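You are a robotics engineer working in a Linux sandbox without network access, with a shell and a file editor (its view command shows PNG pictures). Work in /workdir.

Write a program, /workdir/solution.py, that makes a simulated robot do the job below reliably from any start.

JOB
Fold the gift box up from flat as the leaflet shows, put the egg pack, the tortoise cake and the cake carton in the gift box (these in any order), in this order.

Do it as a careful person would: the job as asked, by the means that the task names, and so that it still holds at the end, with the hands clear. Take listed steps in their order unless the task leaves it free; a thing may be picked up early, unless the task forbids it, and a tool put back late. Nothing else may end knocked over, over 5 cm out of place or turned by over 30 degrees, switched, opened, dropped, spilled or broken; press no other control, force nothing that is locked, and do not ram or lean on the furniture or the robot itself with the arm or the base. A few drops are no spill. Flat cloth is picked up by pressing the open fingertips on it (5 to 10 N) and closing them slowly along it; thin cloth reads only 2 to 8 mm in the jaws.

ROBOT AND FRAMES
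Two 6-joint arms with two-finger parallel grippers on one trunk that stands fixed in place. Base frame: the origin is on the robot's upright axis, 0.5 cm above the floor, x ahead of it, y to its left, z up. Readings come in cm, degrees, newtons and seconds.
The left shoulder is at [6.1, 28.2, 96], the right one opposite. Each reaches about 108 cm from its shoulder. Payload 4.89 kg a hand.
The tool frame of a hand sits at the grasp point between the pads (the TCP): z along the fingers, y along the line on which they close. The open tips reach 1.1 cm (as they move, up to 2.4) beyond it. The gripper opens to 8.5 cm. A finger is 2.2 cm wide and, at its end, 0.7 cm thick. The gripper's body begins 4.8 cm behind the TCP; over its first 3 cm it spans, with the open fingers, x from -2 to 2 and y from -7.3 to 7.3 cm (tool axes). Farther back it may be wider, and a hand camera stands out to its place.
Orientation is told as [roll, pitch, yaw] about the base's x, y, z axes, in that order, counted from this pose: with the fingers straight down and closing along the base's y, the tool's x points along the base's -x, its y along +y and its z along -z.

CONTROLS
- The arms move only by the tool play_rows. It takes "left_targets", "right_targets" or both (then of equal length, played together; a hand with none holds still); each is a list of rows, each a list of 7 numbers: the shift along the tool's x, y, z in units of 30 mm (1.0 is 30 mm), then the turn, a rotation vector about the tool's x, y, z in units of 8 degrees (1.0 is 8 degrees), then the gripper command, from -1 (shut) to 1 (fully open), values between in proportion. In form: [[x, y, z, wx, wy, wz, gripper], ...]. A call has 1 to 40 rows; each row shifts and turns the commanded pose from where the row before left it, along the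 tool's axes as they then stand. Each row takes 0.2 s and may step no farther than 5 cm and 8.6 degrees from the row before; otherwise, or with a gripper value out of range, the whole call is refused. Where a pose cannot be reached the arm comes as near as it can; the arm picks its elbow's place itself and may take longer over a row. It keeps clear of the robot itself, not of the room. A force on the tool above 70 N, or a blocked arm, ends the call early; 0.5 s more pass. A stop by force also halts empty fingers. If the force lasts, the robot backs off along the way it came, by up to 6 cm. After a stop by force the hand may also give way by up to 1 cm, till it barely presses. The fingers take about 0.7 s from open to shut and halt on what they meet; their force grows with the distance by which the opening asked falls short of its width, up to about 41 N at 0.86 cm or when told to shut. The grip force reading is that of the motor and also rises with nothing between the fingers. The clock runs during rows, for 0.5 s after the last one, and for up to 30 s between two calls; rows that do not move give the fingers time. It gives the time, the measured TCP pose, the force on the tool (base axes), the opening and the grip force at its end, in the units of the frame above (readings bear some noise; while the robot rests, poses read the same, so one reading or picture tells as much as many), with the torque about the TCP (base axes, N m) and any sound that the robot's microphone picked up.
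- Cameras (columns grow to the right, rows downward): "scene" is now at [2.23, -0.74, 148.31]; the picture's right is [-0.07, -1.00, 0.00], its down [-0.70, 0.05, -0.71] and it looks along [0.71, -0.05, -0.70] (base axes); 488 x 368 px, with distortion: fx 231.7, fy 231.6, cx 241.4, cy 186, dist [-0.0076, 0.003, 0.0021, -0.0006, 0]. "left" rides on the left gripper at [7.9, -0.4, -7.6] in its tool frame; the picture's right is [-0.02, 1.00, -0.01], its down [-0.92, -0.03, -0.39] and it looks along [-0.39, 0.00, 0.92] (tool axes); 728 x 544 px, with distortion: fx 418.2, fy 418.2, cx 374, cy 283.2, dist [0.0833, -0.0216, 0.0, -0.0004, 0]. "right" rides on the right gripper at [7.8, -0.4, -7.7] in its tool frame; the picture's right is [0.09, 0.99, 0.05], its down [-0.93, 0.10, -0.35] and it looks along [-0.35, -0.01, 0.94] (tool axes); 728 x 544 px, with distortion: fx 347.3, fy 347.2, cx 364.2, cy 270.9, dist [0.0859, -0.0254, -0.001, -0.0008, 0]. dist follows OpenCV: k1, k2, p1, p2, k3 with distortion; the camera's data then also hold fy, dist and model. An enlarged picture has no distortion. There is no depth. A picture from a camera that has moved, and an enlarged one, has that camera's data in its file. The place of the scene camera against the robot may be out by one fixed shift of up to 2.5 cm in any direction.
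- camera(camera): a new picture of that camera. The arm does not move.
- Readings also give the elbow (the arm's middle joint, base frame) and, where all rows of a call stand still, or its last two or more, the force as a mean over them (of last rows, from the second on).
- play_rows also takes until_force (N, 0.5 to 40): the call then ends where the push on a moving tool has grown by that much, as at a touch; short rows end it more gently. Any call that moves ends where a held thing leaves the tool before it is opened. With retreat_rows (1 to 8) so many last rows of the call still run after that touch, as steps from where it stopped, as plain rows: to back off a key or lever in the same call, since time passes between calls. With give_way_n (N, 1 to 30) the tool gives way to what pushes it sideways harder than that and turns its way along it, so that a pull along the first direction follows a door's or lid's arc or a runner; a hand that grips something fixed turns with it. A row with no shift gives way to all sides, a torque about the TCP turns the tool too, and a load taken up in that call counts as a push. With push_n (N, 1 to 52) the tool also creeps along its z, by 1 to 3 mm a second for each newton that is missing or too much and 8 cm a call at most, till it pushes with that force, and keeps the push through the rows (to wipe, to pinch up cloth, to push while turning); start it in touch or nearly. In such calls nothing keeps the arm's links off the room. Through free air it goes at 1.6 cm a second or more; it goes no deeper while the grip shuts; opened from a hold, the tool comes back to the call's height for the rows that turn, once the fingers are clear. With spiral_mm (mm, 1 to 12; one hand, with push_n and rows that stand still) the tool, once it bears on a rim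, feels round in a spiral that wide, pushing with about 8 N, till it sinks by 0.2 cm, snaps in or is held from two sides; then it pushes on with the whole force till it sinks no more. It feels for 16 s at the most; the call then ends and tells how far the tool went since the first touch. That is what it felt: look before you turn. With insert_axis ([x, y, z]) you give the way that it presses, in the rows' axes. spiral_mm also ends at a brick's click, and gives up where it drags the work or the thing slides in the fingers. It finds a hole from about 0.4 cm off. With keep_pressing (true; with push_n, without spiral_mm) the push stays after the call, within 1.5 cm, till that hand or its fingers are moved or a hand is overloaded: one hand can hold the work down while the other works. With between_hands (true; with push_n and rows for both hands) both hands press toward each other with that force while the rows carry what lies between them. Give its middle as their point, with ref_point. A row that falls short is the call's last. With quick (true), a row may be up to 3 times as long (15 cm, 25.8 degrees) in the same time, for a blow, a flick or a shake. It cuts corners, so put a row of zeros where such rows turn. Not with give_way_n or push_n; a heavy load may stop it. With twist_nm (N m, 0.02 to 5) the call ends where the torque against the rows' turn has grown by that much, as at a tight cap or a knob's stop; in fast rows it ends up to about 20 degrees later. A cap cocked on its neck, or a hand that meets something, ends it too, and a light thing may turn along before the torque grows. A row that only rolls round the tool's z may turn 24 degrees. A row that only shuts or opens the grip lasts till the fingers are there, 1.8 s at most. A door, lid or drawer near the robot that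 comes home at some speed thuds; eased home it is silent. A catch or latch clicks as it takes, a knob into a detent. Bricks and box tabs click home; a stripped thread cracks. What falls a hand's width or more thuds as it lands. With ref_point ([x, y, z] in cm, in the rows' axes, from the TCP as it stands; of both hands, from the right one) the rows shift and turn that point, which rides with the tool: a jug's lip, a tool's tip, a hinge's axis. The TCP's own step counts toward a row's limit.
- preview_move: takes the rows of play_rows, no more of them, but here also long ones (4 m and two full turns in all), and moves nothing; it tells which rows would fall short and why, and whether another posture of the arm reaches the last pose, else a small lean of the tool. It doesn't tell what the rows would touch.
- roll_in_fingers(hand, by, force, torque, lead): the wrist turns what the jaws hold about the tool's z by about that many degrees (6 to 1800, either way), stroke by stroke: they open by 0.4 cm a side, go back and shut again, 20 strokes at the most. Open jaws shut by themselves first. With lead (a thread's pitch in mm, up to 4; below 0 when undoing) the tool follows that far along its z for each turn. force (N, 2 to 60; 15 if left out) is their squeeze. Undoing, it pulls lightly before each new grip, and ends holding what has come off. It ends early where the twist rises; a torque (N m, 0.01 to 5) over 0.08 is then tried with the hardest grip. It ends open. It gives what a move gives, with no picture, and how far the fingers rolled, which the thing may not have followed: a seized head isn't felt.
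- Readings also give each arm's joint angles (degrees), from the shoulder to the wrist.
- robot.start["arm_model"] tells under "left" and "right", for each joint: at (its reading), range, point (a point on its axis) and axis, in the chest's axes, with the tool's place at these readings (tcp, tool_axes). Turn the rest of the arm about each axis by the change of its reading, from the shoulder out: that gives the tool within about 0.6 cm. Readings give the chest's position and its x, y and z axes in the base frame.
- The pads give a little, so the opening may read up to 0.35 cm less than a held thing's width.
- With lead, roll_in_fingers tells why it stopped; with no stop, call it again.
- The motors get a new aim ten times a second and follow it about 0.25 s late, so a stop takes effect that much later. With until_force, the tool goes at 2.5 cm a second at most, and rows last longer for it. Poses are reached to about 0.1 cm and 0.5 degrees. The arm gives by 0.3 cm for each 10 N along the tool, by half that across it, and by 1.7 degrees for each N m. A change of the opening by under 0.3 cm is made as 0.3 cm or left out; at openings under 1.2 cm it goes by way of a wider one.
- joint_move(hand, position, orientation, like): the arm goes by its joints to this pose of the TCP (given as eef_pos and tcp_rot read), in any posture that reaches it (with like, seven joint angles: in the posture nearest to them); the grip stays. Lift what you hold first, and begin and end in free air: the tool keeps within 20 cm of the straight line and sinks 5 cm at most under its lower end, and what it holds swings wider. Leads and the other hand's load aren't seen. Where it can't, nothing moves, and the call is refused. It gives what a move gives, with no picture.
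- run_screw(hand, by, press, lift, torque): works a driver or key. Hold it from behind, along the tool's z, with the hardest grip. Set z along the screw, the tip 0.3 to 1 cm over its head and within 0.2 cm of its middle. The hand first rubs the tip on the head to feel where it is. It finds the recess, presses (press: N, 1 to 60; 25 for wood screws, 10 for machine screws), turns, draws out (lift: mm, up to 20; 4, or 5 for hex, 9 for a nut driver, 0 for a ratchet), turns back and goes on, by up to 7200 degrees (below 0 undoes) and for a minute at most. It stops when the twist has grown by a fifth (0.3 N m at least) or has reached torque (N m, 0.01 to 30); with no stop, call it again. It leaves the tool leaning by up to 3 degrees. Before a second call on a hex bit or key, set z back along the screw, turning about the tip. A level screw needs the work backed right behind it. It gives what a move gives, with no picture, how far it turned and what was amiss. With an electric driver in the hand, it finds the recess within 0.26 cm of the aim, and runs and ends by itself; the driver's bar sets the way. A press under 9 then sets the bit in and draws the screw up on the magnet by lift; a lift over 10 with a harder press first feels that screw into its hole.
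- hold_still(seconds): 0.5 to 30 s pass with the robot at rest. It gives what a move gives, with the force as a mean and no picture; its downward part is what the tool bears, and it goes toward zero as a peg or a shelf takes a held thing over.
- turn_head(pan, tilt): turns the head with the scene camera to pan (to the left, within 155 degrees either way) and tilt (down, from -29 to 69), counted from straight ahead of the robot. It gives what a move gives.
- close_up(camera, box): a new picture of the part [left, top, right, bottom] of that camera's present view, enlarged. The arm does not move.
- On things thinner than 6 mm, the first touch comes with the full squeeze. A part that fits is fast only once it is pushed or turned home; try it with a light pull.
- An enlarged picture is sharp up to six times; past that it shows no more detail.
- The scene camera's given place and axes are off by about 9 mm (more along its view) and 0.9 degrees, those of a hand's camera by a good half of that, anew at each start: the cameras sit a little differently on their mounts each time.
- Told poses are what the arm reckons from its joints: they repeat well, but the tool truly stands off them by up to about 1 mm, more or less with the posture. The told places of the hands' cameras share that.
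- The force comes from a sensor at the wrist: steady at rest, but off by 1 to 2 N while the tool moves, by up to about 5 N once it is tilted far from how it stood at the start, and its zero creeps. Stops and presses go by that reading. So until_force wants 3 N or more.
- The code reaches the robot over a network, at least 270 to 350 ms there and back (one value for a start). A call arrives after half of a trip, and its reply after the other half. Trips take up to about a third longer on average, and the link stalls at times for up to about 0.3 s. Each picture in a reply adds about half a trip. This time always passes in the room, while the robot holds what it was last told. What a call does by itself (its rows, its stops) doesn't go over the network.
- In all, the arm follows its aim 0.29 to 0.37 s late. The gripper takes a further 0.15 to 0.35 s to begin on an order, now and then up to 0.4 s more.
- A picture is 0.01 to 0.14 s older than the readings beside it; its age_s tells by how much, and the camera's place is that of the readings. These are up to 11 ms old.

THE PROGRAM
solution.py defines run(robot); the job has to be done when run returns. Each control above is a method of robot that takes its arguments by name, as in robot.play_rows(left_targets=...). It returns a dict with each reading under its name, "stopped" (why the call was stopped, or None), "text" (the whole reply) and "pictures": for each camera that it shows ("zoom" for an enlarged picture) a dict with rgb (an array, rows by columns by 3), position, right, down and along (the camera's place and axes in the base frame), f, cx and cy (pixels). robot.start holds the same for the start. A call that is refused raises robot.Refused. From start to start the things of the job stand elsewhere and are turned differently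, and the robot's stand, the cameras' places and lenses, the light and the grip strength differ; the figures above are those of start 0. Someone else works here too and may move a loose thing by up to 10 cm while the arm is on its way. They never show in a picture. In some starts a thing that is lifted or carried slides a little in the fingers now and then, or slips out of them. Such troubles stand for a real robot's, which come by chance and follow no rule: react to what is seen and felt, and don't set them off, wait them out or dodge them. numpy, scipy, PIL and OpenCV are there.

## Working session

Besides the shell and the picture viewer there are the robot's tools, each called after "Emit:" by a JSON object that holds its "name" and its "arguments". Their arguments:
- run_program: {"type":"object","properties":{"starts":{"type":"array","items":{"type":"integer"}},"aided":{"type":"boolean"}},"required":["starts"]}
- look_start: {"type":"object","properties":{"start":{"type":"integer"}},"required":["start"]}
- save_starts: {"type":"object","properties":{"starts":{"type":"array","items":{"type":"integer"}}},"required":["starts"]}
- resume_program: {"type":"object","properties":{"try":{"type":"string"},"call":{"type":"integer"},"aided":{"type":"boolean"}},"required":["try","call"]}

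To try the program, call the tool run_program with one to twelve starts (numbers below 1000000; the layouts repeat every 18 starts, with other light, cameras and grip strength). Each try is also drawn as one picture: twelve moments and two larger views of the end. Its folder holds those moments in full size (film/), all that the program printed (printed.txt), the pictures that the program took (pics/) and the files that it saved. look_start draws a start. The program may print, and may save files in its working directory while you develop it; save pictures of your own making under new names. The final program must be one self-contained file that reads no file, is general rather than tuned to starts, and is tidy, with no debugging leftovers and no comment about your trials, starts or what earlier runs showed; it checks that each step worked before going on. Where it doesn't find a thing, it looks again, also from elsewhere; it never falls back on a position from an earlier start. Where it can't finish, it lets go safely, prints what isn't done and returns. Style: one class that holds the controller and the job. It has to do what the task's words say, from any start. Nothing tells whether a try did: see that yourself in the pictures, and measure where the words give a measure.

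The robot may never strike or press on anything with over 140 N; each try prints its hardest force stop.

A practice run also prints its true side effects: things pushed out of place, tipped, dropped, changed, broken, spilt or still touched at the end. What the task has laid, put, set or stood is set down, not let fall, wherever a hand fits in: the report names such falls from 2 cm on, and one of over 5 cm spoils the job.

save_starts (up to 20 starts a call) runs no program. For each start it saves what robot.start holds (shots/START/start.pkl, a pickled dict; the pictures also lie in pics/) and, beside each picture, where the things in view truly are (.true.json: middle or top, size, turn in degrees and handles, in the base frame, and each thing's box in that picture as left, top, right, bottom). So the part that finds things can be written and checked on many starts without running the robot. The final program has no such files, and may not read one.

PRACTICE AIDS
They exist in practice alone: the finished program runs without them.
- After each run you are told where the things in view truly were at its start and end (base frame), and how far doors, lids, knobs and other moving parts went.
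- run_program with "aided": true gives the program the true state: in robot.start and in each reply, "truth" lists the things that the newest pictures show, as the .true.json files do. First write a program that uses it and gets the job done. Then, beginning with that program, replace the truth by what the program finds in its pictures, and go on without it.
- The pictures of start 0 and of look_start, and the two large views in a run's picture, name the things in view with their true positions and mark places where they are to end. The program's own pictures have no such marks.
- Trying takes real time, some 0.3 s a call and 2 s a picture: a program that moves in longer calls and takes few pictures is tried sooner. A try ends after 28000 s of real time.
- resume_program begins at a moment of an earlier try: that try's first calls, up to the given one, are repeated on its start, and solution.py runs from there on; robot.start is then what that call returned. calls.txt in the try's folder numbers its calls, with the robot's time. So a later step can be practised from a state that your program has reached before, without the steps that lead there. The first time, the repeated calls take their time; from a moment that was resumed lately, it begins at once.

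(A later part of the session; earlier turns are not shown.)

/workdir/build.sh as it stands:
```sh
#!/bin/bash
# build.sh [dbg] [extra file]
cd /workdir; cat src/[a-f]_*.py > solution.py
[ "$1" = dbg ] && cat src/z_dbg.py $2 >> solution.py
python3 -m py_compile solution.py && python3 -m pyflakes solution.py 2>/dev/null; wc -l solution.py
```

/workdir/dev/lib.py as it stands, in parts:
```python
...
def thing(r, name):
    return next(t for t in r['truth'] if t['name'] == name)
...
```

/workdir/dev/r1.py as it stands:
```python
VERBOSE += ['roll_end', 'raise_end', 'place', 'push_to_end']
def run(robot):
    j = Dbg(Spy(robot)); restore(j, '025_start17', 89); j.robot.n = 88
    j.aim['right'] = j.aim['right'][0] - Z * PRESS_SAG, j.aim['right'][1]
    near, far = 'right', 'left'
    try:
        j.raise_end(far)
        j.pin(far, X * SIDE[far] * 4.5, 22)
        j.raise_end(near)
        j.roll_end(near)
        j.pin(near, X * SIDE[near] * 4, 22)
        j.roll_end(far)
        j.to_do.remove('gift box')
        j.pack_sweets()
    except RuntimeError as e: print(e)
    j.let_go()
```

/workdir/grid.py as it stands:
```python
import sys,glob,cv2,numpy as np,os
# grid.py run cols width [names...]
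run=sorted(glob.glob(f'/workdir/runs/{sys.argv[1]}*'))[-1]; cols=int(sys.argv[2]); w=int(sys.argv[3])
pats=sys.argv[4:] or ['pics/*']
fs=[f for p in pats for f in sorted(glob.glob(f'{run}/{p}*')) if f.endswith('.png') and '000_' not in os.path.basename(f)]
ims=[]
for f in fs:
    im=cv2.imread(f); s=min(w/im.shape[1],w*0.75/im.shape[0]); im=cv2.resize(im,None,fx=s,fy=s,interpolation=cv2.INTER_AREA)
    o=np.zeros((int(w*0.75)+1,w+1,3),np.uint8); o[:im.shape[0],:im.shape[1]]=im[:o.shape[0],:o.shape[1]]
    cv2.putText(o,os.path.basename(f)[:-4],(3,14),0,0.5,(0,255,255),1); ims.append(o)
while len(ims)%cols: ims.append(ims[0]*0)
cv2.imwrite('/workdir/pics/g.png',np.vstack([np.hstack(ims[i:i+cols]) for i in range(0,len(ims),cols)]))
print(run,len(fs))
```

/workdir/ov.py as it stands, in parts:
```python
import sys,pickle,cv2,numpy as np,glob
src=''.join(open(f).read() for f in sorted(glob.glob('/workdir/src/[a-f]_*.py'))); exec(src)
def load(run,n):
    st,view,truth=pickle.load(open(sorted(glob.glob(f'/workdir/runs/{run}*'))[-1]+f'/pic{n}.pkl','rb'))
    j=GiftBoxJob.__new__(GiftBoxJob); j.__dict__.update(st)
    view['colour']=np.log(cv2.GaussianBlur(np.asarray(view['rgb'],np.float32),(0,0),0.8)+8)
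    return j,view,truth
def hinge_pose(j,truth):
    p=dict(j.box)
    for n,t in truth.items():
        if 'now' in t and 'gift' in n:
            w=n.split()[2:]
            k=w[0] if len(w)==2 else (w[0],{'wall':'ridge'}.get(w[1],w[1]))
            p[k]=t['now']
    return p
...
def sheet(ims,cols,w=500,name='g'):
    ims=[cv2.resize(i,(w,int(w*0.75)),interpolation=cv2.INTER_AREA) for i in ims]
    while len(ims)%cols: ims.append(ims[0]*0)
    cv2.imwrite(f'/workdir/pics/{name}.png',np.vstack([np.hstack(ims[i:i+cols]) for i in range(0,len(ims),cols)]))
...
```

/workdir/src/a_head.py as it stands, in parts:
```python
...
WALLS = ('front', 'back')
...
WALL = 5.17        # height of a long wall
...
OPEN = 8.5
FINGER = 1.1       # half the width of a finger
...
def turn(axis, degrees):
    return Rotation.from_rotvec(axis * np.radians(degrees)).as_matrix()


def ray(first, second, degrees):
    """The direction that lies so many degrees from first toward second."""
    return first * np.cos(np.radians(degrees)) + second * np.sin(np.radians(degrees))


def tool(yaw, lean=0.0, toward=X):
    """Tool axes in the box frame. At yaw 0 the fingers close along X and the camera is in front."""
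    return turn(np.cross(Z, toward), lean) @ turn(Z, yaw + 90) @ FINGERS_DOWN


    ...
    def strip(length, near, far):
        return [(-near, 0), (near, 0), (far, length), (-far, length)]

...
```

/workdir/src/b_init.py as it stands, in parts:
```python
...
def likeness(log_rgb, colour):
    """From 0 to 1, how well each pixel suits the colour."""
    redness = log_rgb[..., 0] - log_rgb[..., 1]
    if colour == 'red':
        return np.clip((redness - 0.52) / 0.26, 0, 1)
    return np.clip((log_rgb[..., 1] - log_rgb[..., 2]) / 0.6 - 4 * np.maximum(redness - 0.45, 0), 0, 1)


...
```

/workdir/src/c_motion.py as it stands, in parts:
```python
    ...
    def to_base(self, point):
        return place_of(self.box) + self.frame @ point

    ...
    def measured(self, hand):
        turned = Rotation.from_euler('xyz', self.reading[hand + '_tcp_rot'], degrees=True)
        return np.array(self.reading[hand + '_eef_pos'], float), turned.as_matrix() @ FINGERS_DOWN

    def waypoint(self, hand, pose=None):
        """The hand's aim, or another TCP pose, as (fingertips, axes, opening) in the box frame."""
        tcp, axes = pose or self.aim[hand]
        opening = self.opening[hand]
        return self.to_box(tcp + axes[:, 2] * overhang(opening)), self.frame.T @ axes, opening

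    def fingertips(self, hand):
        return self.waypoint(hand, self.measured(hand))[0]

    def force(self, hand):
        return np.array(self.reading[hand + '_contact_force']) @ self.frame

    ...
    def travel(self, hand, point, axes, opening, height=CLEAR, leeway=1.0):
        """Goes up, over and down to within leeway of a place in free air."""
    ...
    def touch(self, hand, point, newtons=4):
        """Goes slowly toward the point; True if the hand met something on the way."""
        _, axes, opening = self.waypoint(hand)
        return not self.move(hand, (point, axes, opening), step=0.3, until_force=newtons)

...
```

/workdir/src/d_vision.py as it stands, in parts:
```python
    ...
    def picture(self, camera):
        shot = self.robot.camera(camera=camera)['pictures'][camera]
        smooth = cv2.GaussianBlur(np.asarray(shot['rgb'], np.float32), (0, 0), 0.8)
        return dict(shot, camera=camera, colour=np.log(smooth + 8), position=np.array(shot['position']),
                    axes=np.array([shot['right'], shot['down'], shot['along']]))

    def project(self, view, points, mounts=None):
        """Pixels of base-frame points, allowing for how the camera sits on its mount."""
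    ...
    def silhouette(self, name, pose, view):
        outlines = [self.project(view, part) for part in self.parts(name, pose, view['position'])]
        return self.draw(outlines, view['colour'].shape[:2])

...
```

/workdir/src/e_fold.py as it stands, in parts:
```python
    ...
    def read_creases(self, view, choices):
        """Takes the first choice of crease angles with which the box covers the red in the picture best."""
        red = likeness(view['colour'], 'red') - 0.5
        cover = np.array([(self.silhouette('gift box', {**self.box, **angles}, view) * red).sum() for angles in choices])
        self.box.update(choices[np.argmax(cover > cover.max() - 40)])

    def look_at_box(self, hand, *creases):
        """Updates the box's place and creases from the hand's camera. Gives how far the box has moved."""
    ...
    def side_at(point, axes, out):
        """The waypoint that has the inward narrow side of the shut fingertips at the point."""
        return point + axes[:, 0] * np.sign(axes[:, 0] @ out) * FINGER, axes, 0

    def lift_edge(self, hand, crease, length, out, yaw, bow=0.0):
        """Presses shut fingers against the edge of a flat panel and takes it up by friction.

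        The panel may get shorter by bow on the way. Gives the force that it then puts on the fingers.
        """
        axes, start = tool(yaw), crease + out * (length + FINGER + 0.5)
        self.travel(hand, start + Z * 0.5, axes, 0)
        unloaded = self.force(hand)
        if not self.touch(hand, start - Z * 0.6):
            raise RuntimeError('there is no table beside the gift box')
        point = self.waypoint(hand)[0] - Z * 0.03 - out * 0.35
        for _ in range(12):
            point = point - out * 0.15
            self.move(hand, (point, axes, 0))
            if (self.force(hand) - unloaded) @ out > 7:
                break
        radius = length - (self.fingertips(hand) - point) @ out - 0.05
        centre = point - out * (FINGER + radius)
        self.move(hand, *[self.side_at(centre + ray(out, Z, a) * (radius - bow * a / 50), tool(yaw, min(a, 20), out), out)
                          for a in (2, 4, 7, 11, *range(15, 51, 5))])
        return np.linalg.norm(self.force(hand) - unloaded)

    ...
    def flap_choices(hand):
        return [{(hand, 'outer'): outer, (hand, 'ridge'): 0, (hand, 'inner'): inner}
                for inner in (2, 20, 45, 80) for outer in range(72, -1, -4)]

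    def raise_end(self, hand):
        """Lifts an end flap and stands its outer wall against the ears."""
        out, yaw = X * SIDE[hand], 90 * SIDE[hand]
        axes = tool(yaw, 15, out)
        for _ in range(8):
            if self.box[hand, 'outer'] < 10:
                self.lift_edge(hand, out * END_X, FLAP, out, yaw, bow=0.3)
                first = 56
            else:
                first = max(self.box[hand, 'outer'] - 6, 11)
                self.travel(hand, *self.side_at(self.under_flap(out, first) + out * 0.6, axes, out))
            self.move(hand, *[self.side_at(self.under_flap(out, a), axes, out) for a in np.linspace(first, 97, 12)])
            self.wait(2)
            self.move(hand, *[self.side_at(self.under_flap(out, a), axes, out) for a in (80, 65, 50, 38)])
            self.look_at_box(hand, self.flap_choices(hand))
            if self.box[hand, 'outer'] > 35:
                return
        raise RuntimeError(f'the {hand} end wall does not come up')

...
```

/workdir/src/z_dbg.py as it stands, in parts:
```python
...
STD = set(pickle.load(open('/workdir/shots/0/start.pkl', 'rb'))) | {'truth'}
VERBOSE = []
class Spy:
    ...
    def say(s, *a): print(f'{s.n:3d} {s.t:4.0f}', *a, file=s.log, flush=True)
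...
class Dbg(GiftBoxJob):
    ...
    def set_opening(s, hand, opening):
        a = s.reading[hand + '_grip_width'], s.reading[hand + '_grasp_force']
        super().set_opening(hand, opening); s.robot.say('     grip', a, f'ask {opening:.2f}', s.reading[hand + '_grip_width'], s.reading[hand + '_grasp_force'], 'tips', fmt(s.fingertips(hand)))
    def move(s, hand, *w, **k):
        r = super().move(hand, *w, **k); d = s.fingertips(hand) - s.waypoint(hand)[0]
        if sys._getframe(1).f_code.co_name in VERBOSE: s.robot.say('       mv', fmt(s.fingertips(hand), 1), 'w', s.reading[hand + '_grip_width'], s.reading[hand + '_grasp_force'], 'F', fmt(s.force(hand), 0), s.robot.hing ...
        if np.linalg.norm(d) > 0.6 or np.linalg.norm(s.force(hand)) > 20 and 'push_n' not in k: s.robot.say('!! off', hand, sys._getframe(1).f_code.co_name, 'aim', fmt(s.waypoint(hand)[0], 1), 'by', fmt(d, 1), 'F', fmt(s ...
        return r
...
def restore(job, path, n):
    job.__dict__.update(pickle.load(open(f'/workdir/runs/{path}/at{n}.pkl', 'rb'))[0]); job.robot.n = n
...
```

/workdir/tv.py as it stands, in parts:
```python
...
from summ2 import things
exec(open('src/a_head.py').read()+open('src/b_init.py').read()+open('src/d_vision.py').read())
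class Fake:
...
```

```bash
cd /workdir && cat > ed.py <<'E'
class Ed:
    def __init__(s,p): s.p='/workdir/src/'+p; s.s=open(s.p).read()
    def __call__(s,a,b):
        assert s.s.count(a)==1,(a,s.s.count(a)); s.s=s.s.replace(a,b); open(s.p,'w').write(s.s)
A,B,C,D,F,P,Zd=[Ed(n+'.py') for n in ('a_head','b_init','c_motion','d_vision','e_fold','f_pack','z_dbg')]
E
python3 - <<'E'
from ed import *
F('''        red = likeness(view['colour'], 'red') - 0.5
        cover = np.array([(self.silhouette('gift box', {**self.box, **angles}, view) * red).sum() for angles in choices])
''','''        masks = np.array([self.silhouette('gift box', {**self.box, **angles}, view) > 0 for angles in choices])
        anywhere = masks.any(0).astype(np.uint8)
        table = cv2.dilate(anywhere, np.ones((90, 90))) > cv2.dilate(anywhere, np.ones((15, 15)))
        card = tell_apart(view['colour'], masks.all(0) & (likeness(view['colour'], 'red') > 0.5), table)
        cover = np.array([card[mask].sum() for mask in masks])
''')
F("with which the box covers the red in the picture best","with which the box covers the card in the picture best")
F("(radius - bow * a / 50)","(radius - bow * min(a / 15, 1))")
B('''def place_of(pose):''','''def tell_apart(log_rgb, thing, ground):
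    """From -1 to 1, whether each pixel is more like those marked as ground or as the thing."""
    features = np.dstack([log_rgb, np.ones(thing.shape)])
    samples = [features[marked] / np.sqrt(marked.sum() + 1) for marked in (thing, ground)]
    weights = np.linalg.lstsq(np.vstack(samples), np.r_[samples[0][:, 3], -samples[1][:, 3]], rcond=None)[0]
    return np.clip(2 * features @ weights, -1, 1)


def place_of(pose):''')
E
cat > t1.py <<'E'
from ov import *
import ov,time
ims=[]; ta=tell_apart
def spy(*a):
    r=ta(*a); ims.append(cv2.applyColorMap(np.uint8((r+1)*127),cv2.COLORMAP_JET)); return r
ov.tell_apart=spy
for run,n in (('026',111),('026',142),('026',130),('025',146),('025',113),('025',134)):
    j,v,t=load(run,n); h=v['camera']; p=hinge_pose(j,t); t0=time.time()
    j.read_creases(v,j.flap_choices(h)); print([(j.box[h,k],p[h,k]) for k in ('outer','ridge','inner')],time.time()-t0)
sheet(ims,3,330)
E
python3 t1.py
```

```text
[(52, 48.1), (0, 6.3), (2, 2.0)] 0.17150473594665527
[(44, 48.1), (0, 6.0), (20, 3.8)] 0.13342070579528809
[(0, 0.1), (0, 2.7), (2, 0.8)] 0.12734556198120117
[(32, 43.4), (0, 1.4), (45, 18.0)] 0.12592744827270508
[(44, 44.7), (0, 1.4), (20, 17.4)] 0.11800336837768555
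[(0, 0.0), (0, -0.2), (20, 15.7)] 0.11820816993713379
```

View /workdir/pics/g.png

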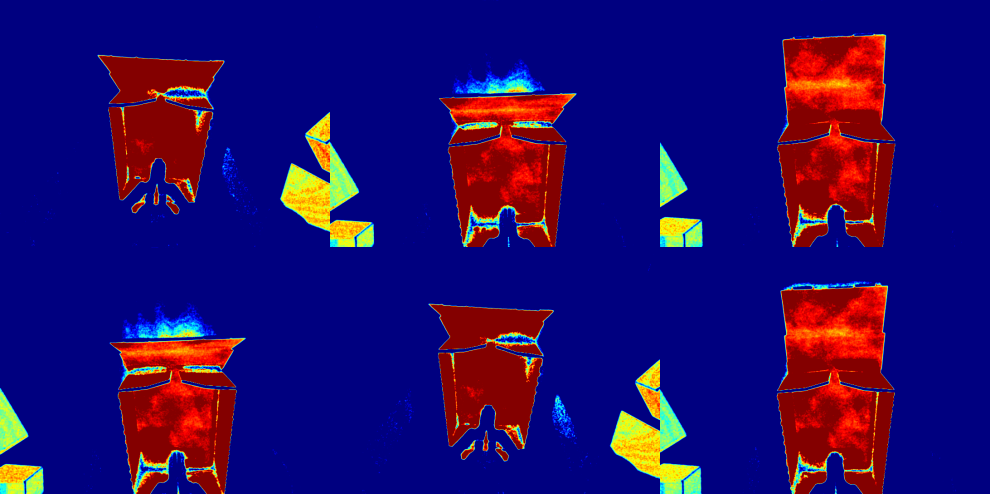

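```bash
cd /workdir && python3 - <<'E'
from ed import *
F("for inner in (2, 20, 45, 80) for outer in range(72, -1, -4)","for inner in (5, 22, 60) for outer in range(72, -1, -3)")
F("if self.box[hand, 'outer'] > 35:","if self.box[hand, 'outer'] > 28:")
F('''        for _ in range(8):
            if self.box[hand, 'outer'] < 10:''','''        for _ in range(6):
            if self.box[hand, 'outer'] < 10:''')
E
./build.sh dbg dev/r1.py; cat > lg.sh <<'E'
#!/bin/bash
# lg.sh [run prefix]
d=$(ls -d /workdir/runs/${1}* | tail -1); cut -c1-230 $d/log.txt | sed -E 's/(BW|FW|[LR][BF]E)=8[3-9] ?//g'
E
chmod +x lg.sh
```

```text
936 solution.py
```

Emit:
{"name": "resume_program", "arguments": {"try": "025_start17", "call": 88, "aided": true}}

```text
start 17: the program ran to its end; ended at 454 s after 97 calls; force stops 0; side effects: none; picture: runs/027_start17/film.png
truly, at the start (base frame, cm): gift box middle [59.8, -19.8, 74.4], turned -83.0 degrees; egg pack middle [66.4, 16.6, 77.4], turned -122.0 degrees; gift box inside top [60.2, -19.8, 74.5], turned -83.0 degrees; tortoise cake middle [56.6, 16.1, 76.0], turned 60.0 degrees; cake carton middle [47.8, 18.0, 76.8], turned -171.0 degrees; sweets tray middle [57.0, 17.0, 75.0], turned -100.0 degrees; gift box front wall middle [51.0, -21.0, 74.4], turned to 0.0 degrees (shut 90.0, open 0.0); gift box right front ear middle [52.7, -33.0, 74.4], turned to 0.0 degrees (shut 90.0, open 0.0); gift box right outer wall middle [61.4, -31.9, 74.4], turned to 0.0 degrees (shut 90.0, open 0.0); gift box right wall top middle [61.8, -34.7, 74.4], turned to 0.0 degrees (shut 90.0, open 0.0); gift box right inner wall middle [62.1, -37.5, 74.4], turned to 0.0 degrees (shut 90.0, open 0.0); gift box left front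 ear middle [49.6, -8.9, 74.4], turned to 0.0 degrees (shut 90.0, open 0.0); gift box left inner wall middle [57.5, -2.1, 74.4], turned to 0.0 degrees (shut 90.0, open 0.0); gift box left outer wall middle [58.3, -7.7, 74.4], turned to 0.0 degrees (shut 90.0, open 0.0); gift box back wall middle [68.7, -18.7, 74.4], turned to 0.0 degrees (shut 90.0, open 0.0); gift box right back ear middle [70.1, -30.7, 74.4], turned to 0.0 degrees (shut 90.0, open 0.0)
truly, at the end (base frame, cm): gift box middle [60.6, -20.8, 74.4], turned -82.0 degrees; egg pack middle [66.4, 16.6, 77.4], turned -122.0 degrees; gift box inside top [61.0, -20.7, 74.5], turned -82.0 degrees; tortoise cake middle [56.6, 16.1, 76.0], turned 60.0 degrees; cake carton middle [47.8, 18.0, 76.8], turned -171.0 degrees; gift box right inner wall middle [62.3, -33.8, 78.2], turned to 23.7 degrees (shut 90.0, open 0.0); gift box left inner wall middle [58.5, -5.4, 80.1], turned to 3.2 degrees (shut 90.0, open 0.0); gift box right back ear middle [65.5, -29.8, 77.1], turned to 84.3 degrees (shut 90.0, open 0.0); gift box right front ear middle [58.2, -30.8, 77.0], turned to 85.1 degrees (shut 90.0, open 0.0); gift box right wall top middle [62.5, -35.2, 75.9], turned to 86.8 degrees (shut 90.0, open 0.0); gift box left wall top middle [58.8, -7.2, 78.0], turned to 6.1 degrees (shut 90.0, open 0.0); gift box left front ear middle [55.6, -11.7, 77.0], turned to 84.4 degrees (shut 90.0, open 0.0); gift box left back ear middle [63.0, -10.8, 77.1], turned to 84.5 degrees (shut 90.0, open 0.0); gift box right outer wall middle [62.1, -32.8, 75.0], turned to 13.7 degrees (shut 90.0, open 0.0); gift box left outer wall middle [59.0, -9.3, 76.1], turned to 40.8 degrees (shut 90.0, open 0.0); gift box front wall middle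 [54.1, -21.6, 77.0], turned to 87.0 degrees (shut 90.0, open 0.0)
truly, parts that move: gift box front wall turns from 90 (shut) to 0 (open) degrees: 0 at the start, 0 to 90 on the way, 87 at the end; gift box right front ear turns from 90 (shut) to 0 (open) degrees: 0 at the start, 0 to 134.3 on the way, 85.1 at the end; gift box right outer wall turns from 90 (shut) to 0 (open) degrees: 0 at the start, 0 to 90.8 on the way, 13.7 at the end; gift box right wall top turns from 90 (shut) to 0 (open) degrees: 0 at the start, 0 to 152.8 on the way, 86.8 at the end; gift box right inner wall turns from 90 (shut) to 0 (open) degrees: 0 at the start, -46.9 to 77.6 on the way, 23.7 at the end; gift box left front ear turns from 90 (shut) to 0 (open) degrees: 0 at the start, 0 to 90 on the way, 84.4 at the end; gift box left inner wall turns from 90 (shut) to 0 (open) degrees: 0 at the start, 0 to 10.9 on the way, 3.2 at the end; gift box left outer wall turns from 90 (shut) to 0 (open) degrees: 0 at the start, 0 to 90.5 on the way, 40.8 at the end
the tabs of the right end do not lock
```

```bash
cd /workdir; ./lg.sh | head -150
```

```text
 95  244 lift_edge@88 left -> 1.1 | LIW=1 LWT=3 
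 96  247        mv (-9.3,-0.0,8.6) w 0.0 20.3 F (-2,0,0) LIW=1 LWT=3 
 97  250 wait@96 -> None | LIW=1 LWT=3 
 98  252        mv (-19.1,-0.0,4.6) w 0.0 21.1 F (-0,0,0) LIW=1 LWT=3 
100  254      fit gift box left err=(-0.02,0.03,0.02) yaw+0.4 q=0.84 front=86.06 back=85.63 inner=9.76
106  268 lift_edge@100 left -> 2.0 | LIW=11 LOW=37 LWT=16 
107  271        mv (-9.3,-0.1,8.5) w 0.0 14.9 F (-2,1,-1) LBE=90 LFE=90 LIW=8 LOW=90 LWT=13 
108  274 wait@107 -> None | LBE=90 LFE=90 LIW=8 LOW=90 LWT=13 
109  276        mv (-19.1,0.0,4.5) w 0.0 19.0 F (-0,0,0) LIW=4 LOW=48 LWT=7 
111  278      fit gift box left err=(-0.02,0.05,0.02) yaw+0.4 q=0.69 front=84.94 back=85.56 outer=29.66 inner=60.14
111  278 raise_end@88 left -> None | LIW=4 LOW=48 LWT=7 
119  297      fit gift box right err=(-0.11,0.03,0.02) yaw+0.1 q=0.79 front=84.70 back=85.42
119  297 pin@111 left -> None | LIW=3 LOW=42 LWT=6 
125  309 lift_edge@119 right -> 0.7 | LIW=4 LOW=41 LWT=7 RIW=5 RWT=1
126  313        mv (9.4,0.0,8.7) w 0.0 20.0 F (0,-1,1) LIW=4 LOW=41 LWT=7 RIW=5 RWT=1
127  316 wait@126 -> None | LIW=4 LOW=41 LWT=7 RIW=5 RWT=1
128  317        mv (19.1,-0.0,4.6) w 0.0 20.3 F (-0,-1,1) LIW=4 LOW=41 LWT=7 RIW=5 RWT=1
130  320      fit gift box right err=(0.04,0.09,0.02) yaw-0.0 q=0.99 front=84.71 back=85.58 inner=4.71
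137  333 lift_edge@130 right -> 0.9 | LIW=4 LOW=41 LWT=7 RIW=17 ROW=37 RWT=12
138  336        mv (9.3,0.0,8.7) w 0.0 19.8 F (1,-1,1) LIW=4 LOW=41 LWT=7 RBE=90 RFE=90 RIW=13 ROW=90 RWT=9
139  339 wait@138 -> None | LIW=4 LOW=41 LWT=7 RBE=90 RFE=90 RIW=13 ROW=90 RWT=8
140  341        mv (19.1,-0.1,4.6) w 0.0 19.9 F (-0,-1,1) LIW=4 LOW=41 LWT=7 RBE=90 RIW=8 ROW=48 RWT=4
142  343      fit gift box right err=(0.01,0.11,0.02) yaw-0.1 q=0.99 front=84.29 back=85.19 outer=47.44 inner=12.93
142  343 raise_end@119 right -> None | LIW=4 LOW=41 LWT=7 RIW=8 ROW=48 RWT=4
144  353        mv (8.8,0.1,5.7) w 5.56 0.2 F (1,-0,1) LIW=4 LOW=41 LWT=7 RBE=94 RFE=95 RIW=21 ROW=91 RWT=66
145  355        mv (7.9,0.0,4.3) w 3.84 0.1 F (-0,-0,1) LIW=4 LOW=41 LWT=7 RBE=90 RFE=90 RIW=18 ROW=90 RWT=90
146  356        mv (8.1,0.0,3.3) w 3.43 0.1 F (0,0,2) LIW=4 LOW=41 LWT=7 RBE=90 RFE=90 RIW=24 ROW=90 RWT=101
147  358        mv (8.6,0.0,2.1) w 2.4 0.6 F (-2,-0,0) LIW=4 LOW=41 LWT=7 RBE=90 RFE=90 RIW=48 ROW=90 RWT=104
148  360        mv (8.9,0.0,1.8) w 1.68 9.2 F (-7,-2,9) LIW=4 LOW=41 LWT=7 RBE=90 RFE=90 RIW=61 ROW=89 RWT=101
149  362        mv (9.0,0.0,1.9) w 1.51 24.6 F (-12,-0,8) LIW=4 LOW=41 LWT=7 RBE=90 RFE=90 RIW=73 ROW=89 RWT=93
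150  366      grip (1.51, 24.6) ask 2.70 2.75 0.8 tips (9.30,-0.01,1.49)
152  370      fit gift box right err=(0.02,0.14,0.02) yaw-0.0 q=0.58 front=84.32 back=87.74 outer=52.07 inner=22.38
152  370      search gift box 1.27
152  370      fit gift box right err=(0.03,0.04,0.02) yaw-0.0 q=0.59 front=85.44 back=86.60 outer=52.16 inner=23.11
154  380        mv (8.8,-0.0,5.7) w 5.56 0.0 F (-0,-0,0) LIW=4 LOW=41 LWT=8 RIW=43 ROW=52 RWT=58
155  382        mv (8.3,0.0,4.9) w 4.08 7.2 F (9,-5,16) LIW=4 LOW=41 LWT=8 RBE=134 RFE=134 RIW=19 ROW=61 RWT=93
155  382 !! off right roll_end aim (7.9,0.0,4.2) by (0.4,0.0,0.7) F (9,-5,16)
156  384        mv (8.6,0.0,4.6) w 3.81 9.6 F (9,-8,34) LIW=4 LOW=40 LWT=8 RBE=127 RFE=126 RIW=-32 ROW=60 RWT=137
156  384 !! off right roll_end aim (8.1,0.0,3.2) by (0.5,0.0,1.4) F (9,-8,34)
157  385        mv (9.6,0.0,4.2) w 3.4 20.2 F (20,-15,51) LIW=4 LOW=40 LWT=8 RFE=90 RIW=-47 ROW=50 RWT=153
157  385 !! off right roll_end aim (8.6,-0.0,2.0) by (1.0,0.0,2.2) F (20,-15,51)
158  387 !! STOP stopped in row 2 (right hand): the held thing left the tool; the commanded pose is now the measured one
158  387        mv (10.9,0.1,3.8) w 2.31 18.0 F (10,-3,6) LIW=4 LOW=41 LWT=8 RIW=-28 ROW=30 RWT=142
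159  389        mv (8.9,0.1,1.4) w 0.24 19.1 F (-1,0,6) BW=90 FW=90 LIW=4 LOW=38 LWT=11 RBE=91 RFE=91 RIW=61 RWT=111
160  392      grip (0.24, 19.1) ask 2.70 2.69 0.3 tips (8.83,0.07,1.15)
163  398      fit gift box right err=(0.05,0.11,0.02) yaw-0.7 q=0.76 front=88.31 back=89.38 outer=20.09 inner=61.00
165  407        mv (8.7,0.1,5.7) w 5.53 0.0 F (-0,-0,0) LIW=8 LOW=38 LWT=11 RIW=24 ROW=15 RWT=90
166  409        mv (7.9,0.1,4.3) w 3.84 0.5 F (2,-0,1) LIW=8 LOW=38 LWT=11 RBE=98 RFE=98 RIW=29 ROW=23 RWT=106
167  411        mv (8.1,0.1,3.3) w 3.43 0.5 F (-0,-0,1) LIW=8 LOW=38 LWT=11 RBE=97 RFE=97 RIW=33 ROW=16 RWT=115
168  412        mv (8.6,0.1,2.1) w 2.45 0.1 F (-0,-0,1) LIW=8 LOW=38 LWT=11 RBE=98 RFE=98 RIW=38 ROW=9 RWT=124
169  414        mv (9.0,0.1,1.5) w 1.45 0.1 F (-0,1,1) LIW=8 LOW=38 LWT=11 RBE=98 RFE=98 RIW=40 ROW=7 RWT=128
170  416        mv (9.3,0.1,1.5) w 0.2 19.0 F (-3,-1,2) LIW=8 LOW=38 LWT=11 RBE=91 RFE=91 RIW=57 RWT=113
171  419      grip (0.2, 19.0) ask 2.70 2.69 0.2 tips (9.34,0.03,1.50)
173  423      fit gift box right err=(-0.01,0.08,0.02) yaw-0.7 q=0.75 front=87.24 back=88.59 outer=19.91 inner=61.03
175  432        mv (8.7,0.0,5.7) w 5.53 0.2 F (-0,-0,0) LIW=8 LOW=38 LWT=11 RIW=24 ROW=14 RWT=90
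176  434        mv (7.9,0.1,4.3) w 3.84 0.6 F (1,0,0) LIW=8 LOW=38 LWT=11 RBE=98 RFE=98 RIW=28 ROW=23 RWT=106
177  436        mv (8.0,0.1,3.3) w 3.43 0.3 F (-0,-0,1) LIW=8 LOW=38 LWT=11 RBE=97 RFE=97 RIW=33 ROW=16 RWT=114
178  438        mv (8.6,0.1,2.1) w 2.4 0.0 F (-1,-1,1) LIW=8 LOW=38 LWT=11 RBE=96 RFE=96 RIW=37 ROW=8 RWT=124
179  440        mv (9.0,0.0,1.5) w 1.45 0.0 F (-1,-0,1) LIW=8 LOW=38 LWT=11 RBE=98 RFE=98 RIW=40 ROW=7 RWT=129
180  442        mv (9.3,0.1,1.5) w 0.2 18.9 F (-1,-0,3) LIW=8 LOW=37 LWT=11 RBE=90 RFE=90 RIW=57 RWT=112
181  444      grip (0.2, 18.9) ask 2.70 2.72 0.0 tips (9.35,0.09,1.51)
183  448      fit gift box right err=(0.02,0.09,0.02) yaw-0.7 q=0.76 front=85.79 back=87.33 outer=19.43 inner=60.90
```

```bash
cd /workdir && python3 - <<'E'
from ed import *
F("def lift_edge(self, hand, crease, length, out, yaw, bow=0.0):","def lift_edge(self, hand, crease, length, out, yaw):")
F("The panel may get shorter by bow on the way. Gives the force that it then puts on the fingers.","Gives the force that the panel then puts on them.")
i=F.s.index("        radius = length - ("); k=F.s.index("        return np.linalg.norm(self.force(hand) - unloaded)")
F(F.s[i:k],'''        radius = WALL - (self.fingertips(hand) - point) @ out - 0.05
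        bend = point - out * (FINGER + radius)
        pivot = bend - out * (length - WALL)
        path = [(bend + ray(out, Z, a) * radius, min(a, 20)) for a in (2, 4, 7, 11, 15, 20, 25)]
        path += [(pivot + turn(np.cross(out, Z), a) @ (path[-1][0] - pivot), 20) for a in range(5, 26, 5)]
        self.move(hand, *[self.side_at(edge, tool(yaw, lean, out), out) for edge, lean in path], step=0.7)
''')
F('''out, yaw, bow=0.3)
                first = 56''','''out, yaw)
                first = 45''')
E
cat > dev/r2.py <<'E'
VERBOSE += ['run', 'go']
def run(robot):
    j = Dbg(Spy(robot)); restore(j, '027_start17', 142); j.robot.n = 147
    h = 'right'; j.aim[h] = j.measured(h); j.opening[h] = 2.4
    S = lambda i, o, z: (X * (i + o) / 2 + Z * z, tool(0), o - i)
    j.move(h, S(7.9, 9.75, 1.95), step=0.5)
    j.move(h, *[S(9.36, 9.36, 2.1)] * 3, step=0.3)
    for _ in range(4):
        j.move(h, S(9.36, 9.36, 2.1)); print(j.reading['text'][:100], j.reading['text'][-200:])
    j.set_opening(h, 2.7)
    j.move(h, S(8, 10.7, 8))
    j.box.update({(h, part): 90 for part in ('outer', 'ridge', 'inner', *WALLS)})
    j.look_at_box(h)
E
./build.sh dbg dev/r2.py
```

```text
935 solution.py
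```

Emit:
{"name": "resume_program", "arguments": {"try": "027_start17", "call": 147, "aided": true}}

```text
start 17: the program ran to its end; ended at 375 s after 10 calls; force stops 0; side effects: month box is still touched; month box left inner is still touched; picture: runs/028_start17/film.png
truly, at the start (base frame, cm): gift box middle [59.8, -19.8, 74.4], turned -83.0 degrees; egg pack middle [66.4, 16.6, 77.4], turned -122.0 degrees; gift box inside top [60.2, -19.8, 74.5], turned -83.0 degrees; tortoise cake middle [56.6, 16.1, 76.0], turned 60.0 degrees; cake carton middle [47.8, 18.0, 76.8], turned -171.0 degrees; sweets tray middle [57.0, 17.0, 75.0], turned -100.0 degrees; gift box front wall middle [51.0, -21.0, 74.4], turned to 0.0 degrees (shut 90.0, open 0.0); gift box right front ear middle [52.7, -33.0, 74.4], turned to 0.0 degrees (shut 90.0, open 0.0); gift box right outer wall middle [61.4, -31.9, 74.4], turned to 0.0 degrees (shut 90.0, open 0.0); gift box right wall top middle [61.8, -34.7, 74.4], turned to 0.0 degrees (shut 90.0, open 0.0); gift box right inner wall middle [62.1, -37.5, 74.4], turned to 0.0 degrees (shut 90.0, open 0.0); gift box left front ear middle [49.6, -8.9, 74.4], turned to 0.0 degrees (shut 90.0, open 0.0); gift box left inner wall middle [57.5, -2.1, 74.4], turned to 0.0 degrees (shut 90.0, open 0.0); gift box left outer wall middle [58.3, -7.7, 74.4], turned to 0.0 degrees (shut 90.0, open 0.0); gift box back wall middle [68.7, -18.7, 74.4], turned to 0.0 degrees (shut 90.0, open 0.0); gift box right back ear middle [70.1, -30.7, 74.4], turned to 0.0 degrees (shut 90.0, open 0.0)
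truly, at the end (base frame, cm): gift box middle [60.5, -21.0, 74.4], turned -83.0 degrees; egg pack middle [66.4, 16.6, 77.4], turned -122.0 degrees; gift box inside top [60.9, -21.0, 74.5], turned -83.0 degrees; tortoise cake middle [56.6, 16.1, 76.0], turned 60.0 degrees; cake carton middle [47.8, 18.0, 76.8], turned -171.0 degrees; gift box left back ear middle [63.0, -11.0, 77.1], turned to 84.4 degrees (shut 90.0, open 0.0); gift box left front ear middle [55.6, -12.0, 77.1], turned to 84.3 degrees (shut 90.0, open 0.0); gift box left outer wall middle [59.0, -9.6, 76.1], turned to 40.7 degrees (shut 90.0, open 0.0); gift box left wall top middle [58.8, -7.5, 78.0], turned to 7.4 degrees (shut 90.0, open 0.0); gift box back wall middle [66.9, -20.2, 77.0], turned to 86.2 degrees (shut 90.0, open 0.0); gift box front wall middle [54.0, -21.8, 77.0], turned to 86.2 degrees (shut 90.0, open 0.0); gift box left inner wall middle [58.6, -5.7, 80.2], turned to 4.2 degrees (shut 90.0, open 0.0); gift box right wall top middle [61.6, -30.3, 79.7], turned to 80.9 degrees (shut 90.0, open 0.0); gift box right inner wall middle [61.6, -30.1, 77.2], turned to 98.2 degrees (shut 90.0, open 0.0); gift box right outer wall middle [61.7, -30.6, 77.0], turned to 89.5 degrees (shut 90.0, open 0.0); gift box right back ear middle [65.3, -29.9, 77.1], turned to 89.5 degrees (shut 90.0, open 0.0)
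truly, parts that move: gift box front wall turns from 90 (shut) to 0 (open) degrees: 0 at the start, 0 to 86.2 on the way, 86.2 at the end; gift box right front ear turns from 90 (shut) to 0 (open) degrees: 0 at the start, 0 to 94.6 on the way, 89.5 at the end; gift box right outer wall turns from 90 (shut) to 0 (open) degrees: 0 at the start, 0 to 90.8 on the way, 89.5 at the end; gift box right wall top turns from 90 (shut) to 0 (open) degrees: 0 at the start, 0 to 103.5 on the way, 80.9 at the end; gift box right inner wall turns from 90 (shut) to 0 (open) degrees: 0 at the start, 0 to 105.9 on the way, 98.2 at the end; gift box left front ear turns from 90 (shut) to 0 (open) degrees: 0 at the start, 0 to 90 on the way, 84.3 at the end; gift box left inner wall turns from 90 (shut) to 0 (open) degrees: 0 at the start, 0 to 10.9 on the way, 4.2 at the end; gift box left outer wall turns from 90 (shut) to 0 (open) degrees: 0 at the start, 0 to 90.5 on the way, 40.7 at the end
t: 363.1
left_eef_pos: [59.69, -14.68, 77.07]
left_tcp_rot: [0.4, -22.6, -83.0]
left_contact_force:  ints allow a turn about the tool's z of: [180.0, -160.0]
chest position: [-0.06, 0.03, 96.01]
chest axes: [[1.0, 0.0, 0.0008], [0.0, 1.0, -0.0003], [-0.0008, 0.0003, 1.0]]
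head pan, tilt: [-6.8, 52.6]
t: 364.3
left_eef_pos: [59.69, -14.68, 77.07]
left_tcp_rot: [0.4, -22.6, -83.0]
left_contact_force:  ints allow a turn about the tool's z of: [180.0, -160.0]
chest position: [-0.06, 0.03, 96.01]
chest axes: [[1.0, 0.0, 0.0008], [0.0, 1.0, -0.0003], [-0.0008, 0.0003, 1.0]]
head pan, tilt: [-6.8, 52.6]
t: 365.6
left_eef_pos: [59.69, -14.68, 77.07]
left_tcp_rot: [0.4, -22.6, -83.0]
left_contact_force:  ints allow a turn about the tool's z of: [180.0, -160.0]
chest position: [-0.06, 0.03, 96.01]
chest axes: [[1.0, 0.0, 0.0008], [0.0, 1.0, -0.0003], [-0.0008, 0.0003, 1.0]]
head pan, tilt: [-6.8, 52.6]
t: 366.8
left_eef_pos: [59.7, -14.68, 77.07]
left_tcp_rot: [0.4, -22.6, -83.0]
left_contact_force: [ ints allow a turn about the tool's z of: [180.0, -160.0]
chest position: [-0.06, 0.03, 96.01]
chest axes: [[1.0, 0.0, 0.0008], [0.0, 1.0, -0.0003], [-0.0008, 0.0003, 1.0]]
head pan, tilt: [-6.8, 52.6]
```

```bash
cd /workdir; ./lg.sh | head -50
```

```text
148  360        mv (8.9,-0.0,1.9) w 1.92 1.1 F (-2,0,1) LOW=41 LWT=7 RBE=90 RFE=90 RIW=56 ROW=90 RWT=104
149  362        mv (9.4,-0.0,2.2) w 0.65 24.5 F (-1,-0,2) LOW=41 LWT=7 RBE=90 RFE=90 RIW=106 ROW=90 RWT=74
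150  363        mv (9.4,-0.0,2.2) w 0.65 24.6 F (-0,0,3) LOW=41 LWT=7 RBE=90 RFE=90 RIW=106 ROW=90 RWT=74
151  364        mv (9.4,-0.0,2.2) w 0.65 25.0 F (-0,-0,2) LOW=41 LWT=7 RBE=90 RFE=90 RIW=106 ROW=90 RWT=74
152  366        mv (9.4,-0.0,2.2) w 0.65 24.9 F (-0,-0,2) LOW=41 LWT=7 RBE=90 RFE=90 RIW=106 ROW=90 RWT=75
153  367        mv (9.4,-0.0,2.2) w 0.65 24.6 F (-0,0,2) LOW=41 LWT=7 RBE=90 RFE=90 RIW=106 ROW=90 RWT=75
154  370      grip (0.65, 24.6) ask 2.70 2.75 0.0 tips (9.36,-0.00,2.09)
155  371        mv (9.4,0.0,8.0) w 2.75 0.1 F (-0,0,-1) LOW=41 LWT=7 RBE=90 RFE=90 RIW=98 ROW=90 RWT=81
157  375      fit gift box right err=(0.22,0.06,0.02) yaw-0.0 q=0.76 front=85.23 back=87.10 outer=92.33 inner=90.00
```

```bash
cd /workdir && python3 - <<'E'
from ed import *
Zd('''            return r
        return call''','''            for l in r['text'].split('\\n'):
                if l.strip() and l.split(':')[0] not in r and name != 'camera': s.say('!! text', l[:200])
            return r
        return call''')
E
cat > dev/r2.py <<'E'
VERBOSE += ['run', 'go']
def run(robot):
    j = Dbg(Spy(robot)); restore(j, '027_start17', 142); j.robot.n = 147
    h = 'right'; j.aim[h] = j.measured(h); j.opening[h] = 2.4
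    S = lambda i, o, z: (X * (i + o) / 2 + Z * z, tool(0), o - i)
    j.move(h, S(7.9, 9.75, 1.95), step=0.5)
    j.move(h, *[S(9.36, 9.36, 2.1)] * 3, step=0.3)
    print([k for k in j.reading if k not in STD])
    j.set_opening(h, 2.7)
    j.move(h, S(8, 10.7, 8))
    def zoom():
        j.travel(h, X * 11 + Z * 7, tool(-90, 12, -X), OPEN, height=8)
        v = j.picture(h); c = j.project(v, j.to_base(X * 9 + Z * 1))
        j.robot.close_up(camera=h, box=[int(c[0] - 150), int(c[1] - 100), int(c[0] + 150), int(c[1] + 60)])
    j.move(h, (X * 9.36 + Z * 7, tool(90), 0))
    j.touch(h, X * 9.36 + Z * 4.5)
    j.move(h, *[j.waypoint(h)] * 6, push_n=12)
    j.move(h, *[j.waypoint(h)] * 6, push_n=25)
    j.aim[h] = j.measured(h)
    j.move(h, (X * 9.36 + Z * 8, tool(90), 0))
    j.aim[h] = j.measured(h)
    j.travel('left', -X * 22 + Z * 20, tool(-90), OPEN)
    zoom()
E
./build.sh dbg dev/r2.py
```

```text
947 solution.py
```

Emit:
{"name": "resume_program", "arguments": {"try": "027_start17", "call": 147, "aided": true}}

```text
start 17: the program ran to its end; ended at 388 s after 13 calls; force stops 0; side effects: none; picture: runs/029_start17/film.png
truly, at the start (base frame, cm): gift box middle [59.8, -19.8, 74.4], turned -83.0 degrees; egg pack middle [66.4, 16.6, 77.4], turned -122.0 degrees; gift box inside top [60.2, -19.8, 74.5], turned -83.0 degrees; tortoise cake middle [56.6, 16.1, 76.0], turned 60.0 degrees; cake carton middle [47.8, 18.0, 76.8], turned -171.0 degrees; sweets tray middle [57.0, 17.0, 75.0], turned -100.0 degrees; gift box front wall middle [51.0, -21.0, 74.4], turned to 0.0 degrees (shut 90.0, open 0.0); gift box right front ear middle [52.7, -33.0, 74.4], turned to 0.0 degrees (shut 90.0, open 0.0); gift box right outer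 wall middle [61.4, -31.9, 74.4], turned to 0.0 degrees (shut 90.0, open 0.0); gift box right wall top middle [61.8, -34.7, 74.4], turned to 0.0 degrees (shut 90.0, open 0.0); gift box right inner wall middle [62.1, -37.5, 74.4], turned to 0.0 degrees (shut 90.0, open 0.0); gift box left front ear middle [49.6, -8.9, 74.4], turned to 0.0 degrees (shut 90.0, open 0.0); gift box left inner wall middle [57.5, -2.1, 74.4], turned to 0.0 degrees (shut 90.0, open 0.0); gift box left outer wall middle [58.3, -7.7, 74.4], turned to 0.0 degrees (shut 90.0, open 0.0); gift box back wall middle [68.7, -18.7, 74.4], turned to 0.0 degrees (shut 90.0, open 0.0); gift box right back ear middle [70.1, -30.7, 74.4], turned to 0.0 degrees (shut 90.0, open 0.0)
truly, at the end (base frame, cm): gift box middle [60.5, -21.0, 74.4], turned -83.0 degrees; egg pack middle [66.4, 16.6, 77.4], turned -122.0 degrees; gift box inside top [60.9, -20.9, 74.5], turned -83.0 degrees; tortoise cake middle [56.6, 16.1, 76.0], turned 60.0 degrees; cake carton middle [47.8, 18.0, 76.8], turned -171.0 degrees; gift box right wall top middle [61.6, -30.3, 79.6], turned to 93.1 degrees (shut 90.0, open 0.0); gift box right outer wall middle [61.7, -30.5, 77.0], turned to 89.5 degrees (shut 90.0, open 0.0); gift box right inner wall middle [61.6, -30.1, 77.0], turned to 87.3 degrees (shut 90.0, open 0.0); gift box right front ear middle [58.0, -30.7, 77.0], turned to 89.5 degrees (shut 90.0, open 0.0); gift box right back ear middle [65.3, -29.8, 77.0], turned to 89.5 degrees (shut 90.0, open 0.0); gift box front wall middle [54.0, -21.8, 77.0], turned to 87.1 degrees (shut 90.0, open 0.0); gift box back wall middle [66.9, -20.2, 77.0], turned to 87.1 degrees (shut 90.0, open 0.0); gift box left inner wall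 middle [58.5, -5.7, 80.2], turned to 3.5 degrees (shut 90.0, open 0.0); gift box left wall top middle [58.7, -7.4, 78.0], turned to 6.5 degrees (shut 90.0, open 0.0); gift box left front ear middle [55.6, -11.9, 77.0], turned to 84.3 degrees (shut 90.0, open 0.0); gift box left back ear middle [62.9, -11.0, 77.0], turned to 84.4 degrees (shut 90.0, open 0.0)
truly, parts that move: gift box front wall turns from 90 (shut) to 0 (open) degrees: 0 at the start, 0 to 87.1 on the way, 87.1 at the end; gift box right front ear turns from 90 (shut) to 0 (open) degrees: 0 at the start, 0 to 89.9 on the way, 89.5 at the end; gift box right outer wall turns from 90 (shut) to 0 (open) degrees: 0 at the start, 0 to 90.4 on the way, 89.5 at the end; gift box right wall top turns from 90 (shut) to 0 (open) degrees: 0 at the start, 0 to 103.5 on the way, 93.1 at the end; gift box right inner wall turns from 90 (shut) to 0 (open) degrees: 0 at the start, 0 to 105.9 on the way, 87.3 at the end; gift box left front ear turns from 90 (shut) to 0 (open) degrees: 0 at the start, 0 to 84.3 on the way, 84.3 at the end; gift box left inner wall turns from 90 (shut) to 0 (open) degrees: 0 at the start, 0 to 4.2 on the way, 3.5 at the end; gift box left outer wall turns from 90 (shut) to 0 (open) degrees: 0 at the start, 0 to 40.9 on the way, 40.9 at the end
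['left_mean force', 'left_still pressing with', 'right_mean force', "right joints allow a turn about the tool's z of"]
```

```bash
cd /workdir; ./lg.sh | head -50; python3 grid.py 029 2 700
```

```text
148  360        mv (8.9,-0.0,1.9) w 1.92 1.1 F (-2,0,1) LIW=4 LOW=41 LWT=7 RFE=90 RIW=56 ROW=90 RWT=104
149  362        mv (9.4,-0.0,2.2) w 0.65 24.5 F (-1,-0,2) LIW=4 LOW=41 LWT=7 RFE=90 RIW=106 ROW=90 RWT=74
150  364      grip (0.65, 24.5) ask 2.70 2.75 0.0 tips (9.38,0.05,2.07)
151  365        mv (9.4,-0.0,7.9) w 2.75 0.0 F (-1,-0,-1) LIW=4 LOW=41 LWT=7 RFE=90 RIW=96 ROW=90 RWT=84
152  369        mv (9.4,0.1,7.0) w 0.0 20.3 F (-0,-0,-0) LIW=4 LOW=41 LWT=7 RFE=90 RIW=95 ROW=90 RWT=84
153  372 !! heard click, click
154  374        mv (9.3,0.0,5.4) w 0.0 15.0 F (-0,-5,11) LIW=4 LOW=41 LWT=7 RFE=90 RIW=90 ROW=90 RWT=89
155  376        mv (9.3,0.0,5.3) w 0.0 14.6 F (-3,-8,25) LIW=4 LOW=41 LWT=7 RFE=90 RIW=87 ROW=89 RWT=93
156  377        mv (9.4,0.0,7.0) w 0.0 20.2 F (-0,-0,-0) LIW=4 LOW=41 LWT=7 RFE=90 RIW=87 ROW=90 RWT=93
156  377 !! off right run aim (9.4,-0.0,8.0) by (0.0,0.0,-1.0) F (-0,-0,-0)
160  387 !! 2.45 times; it has an f, cx and cy of its own 
/workdir/runs/029_start17 2
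```

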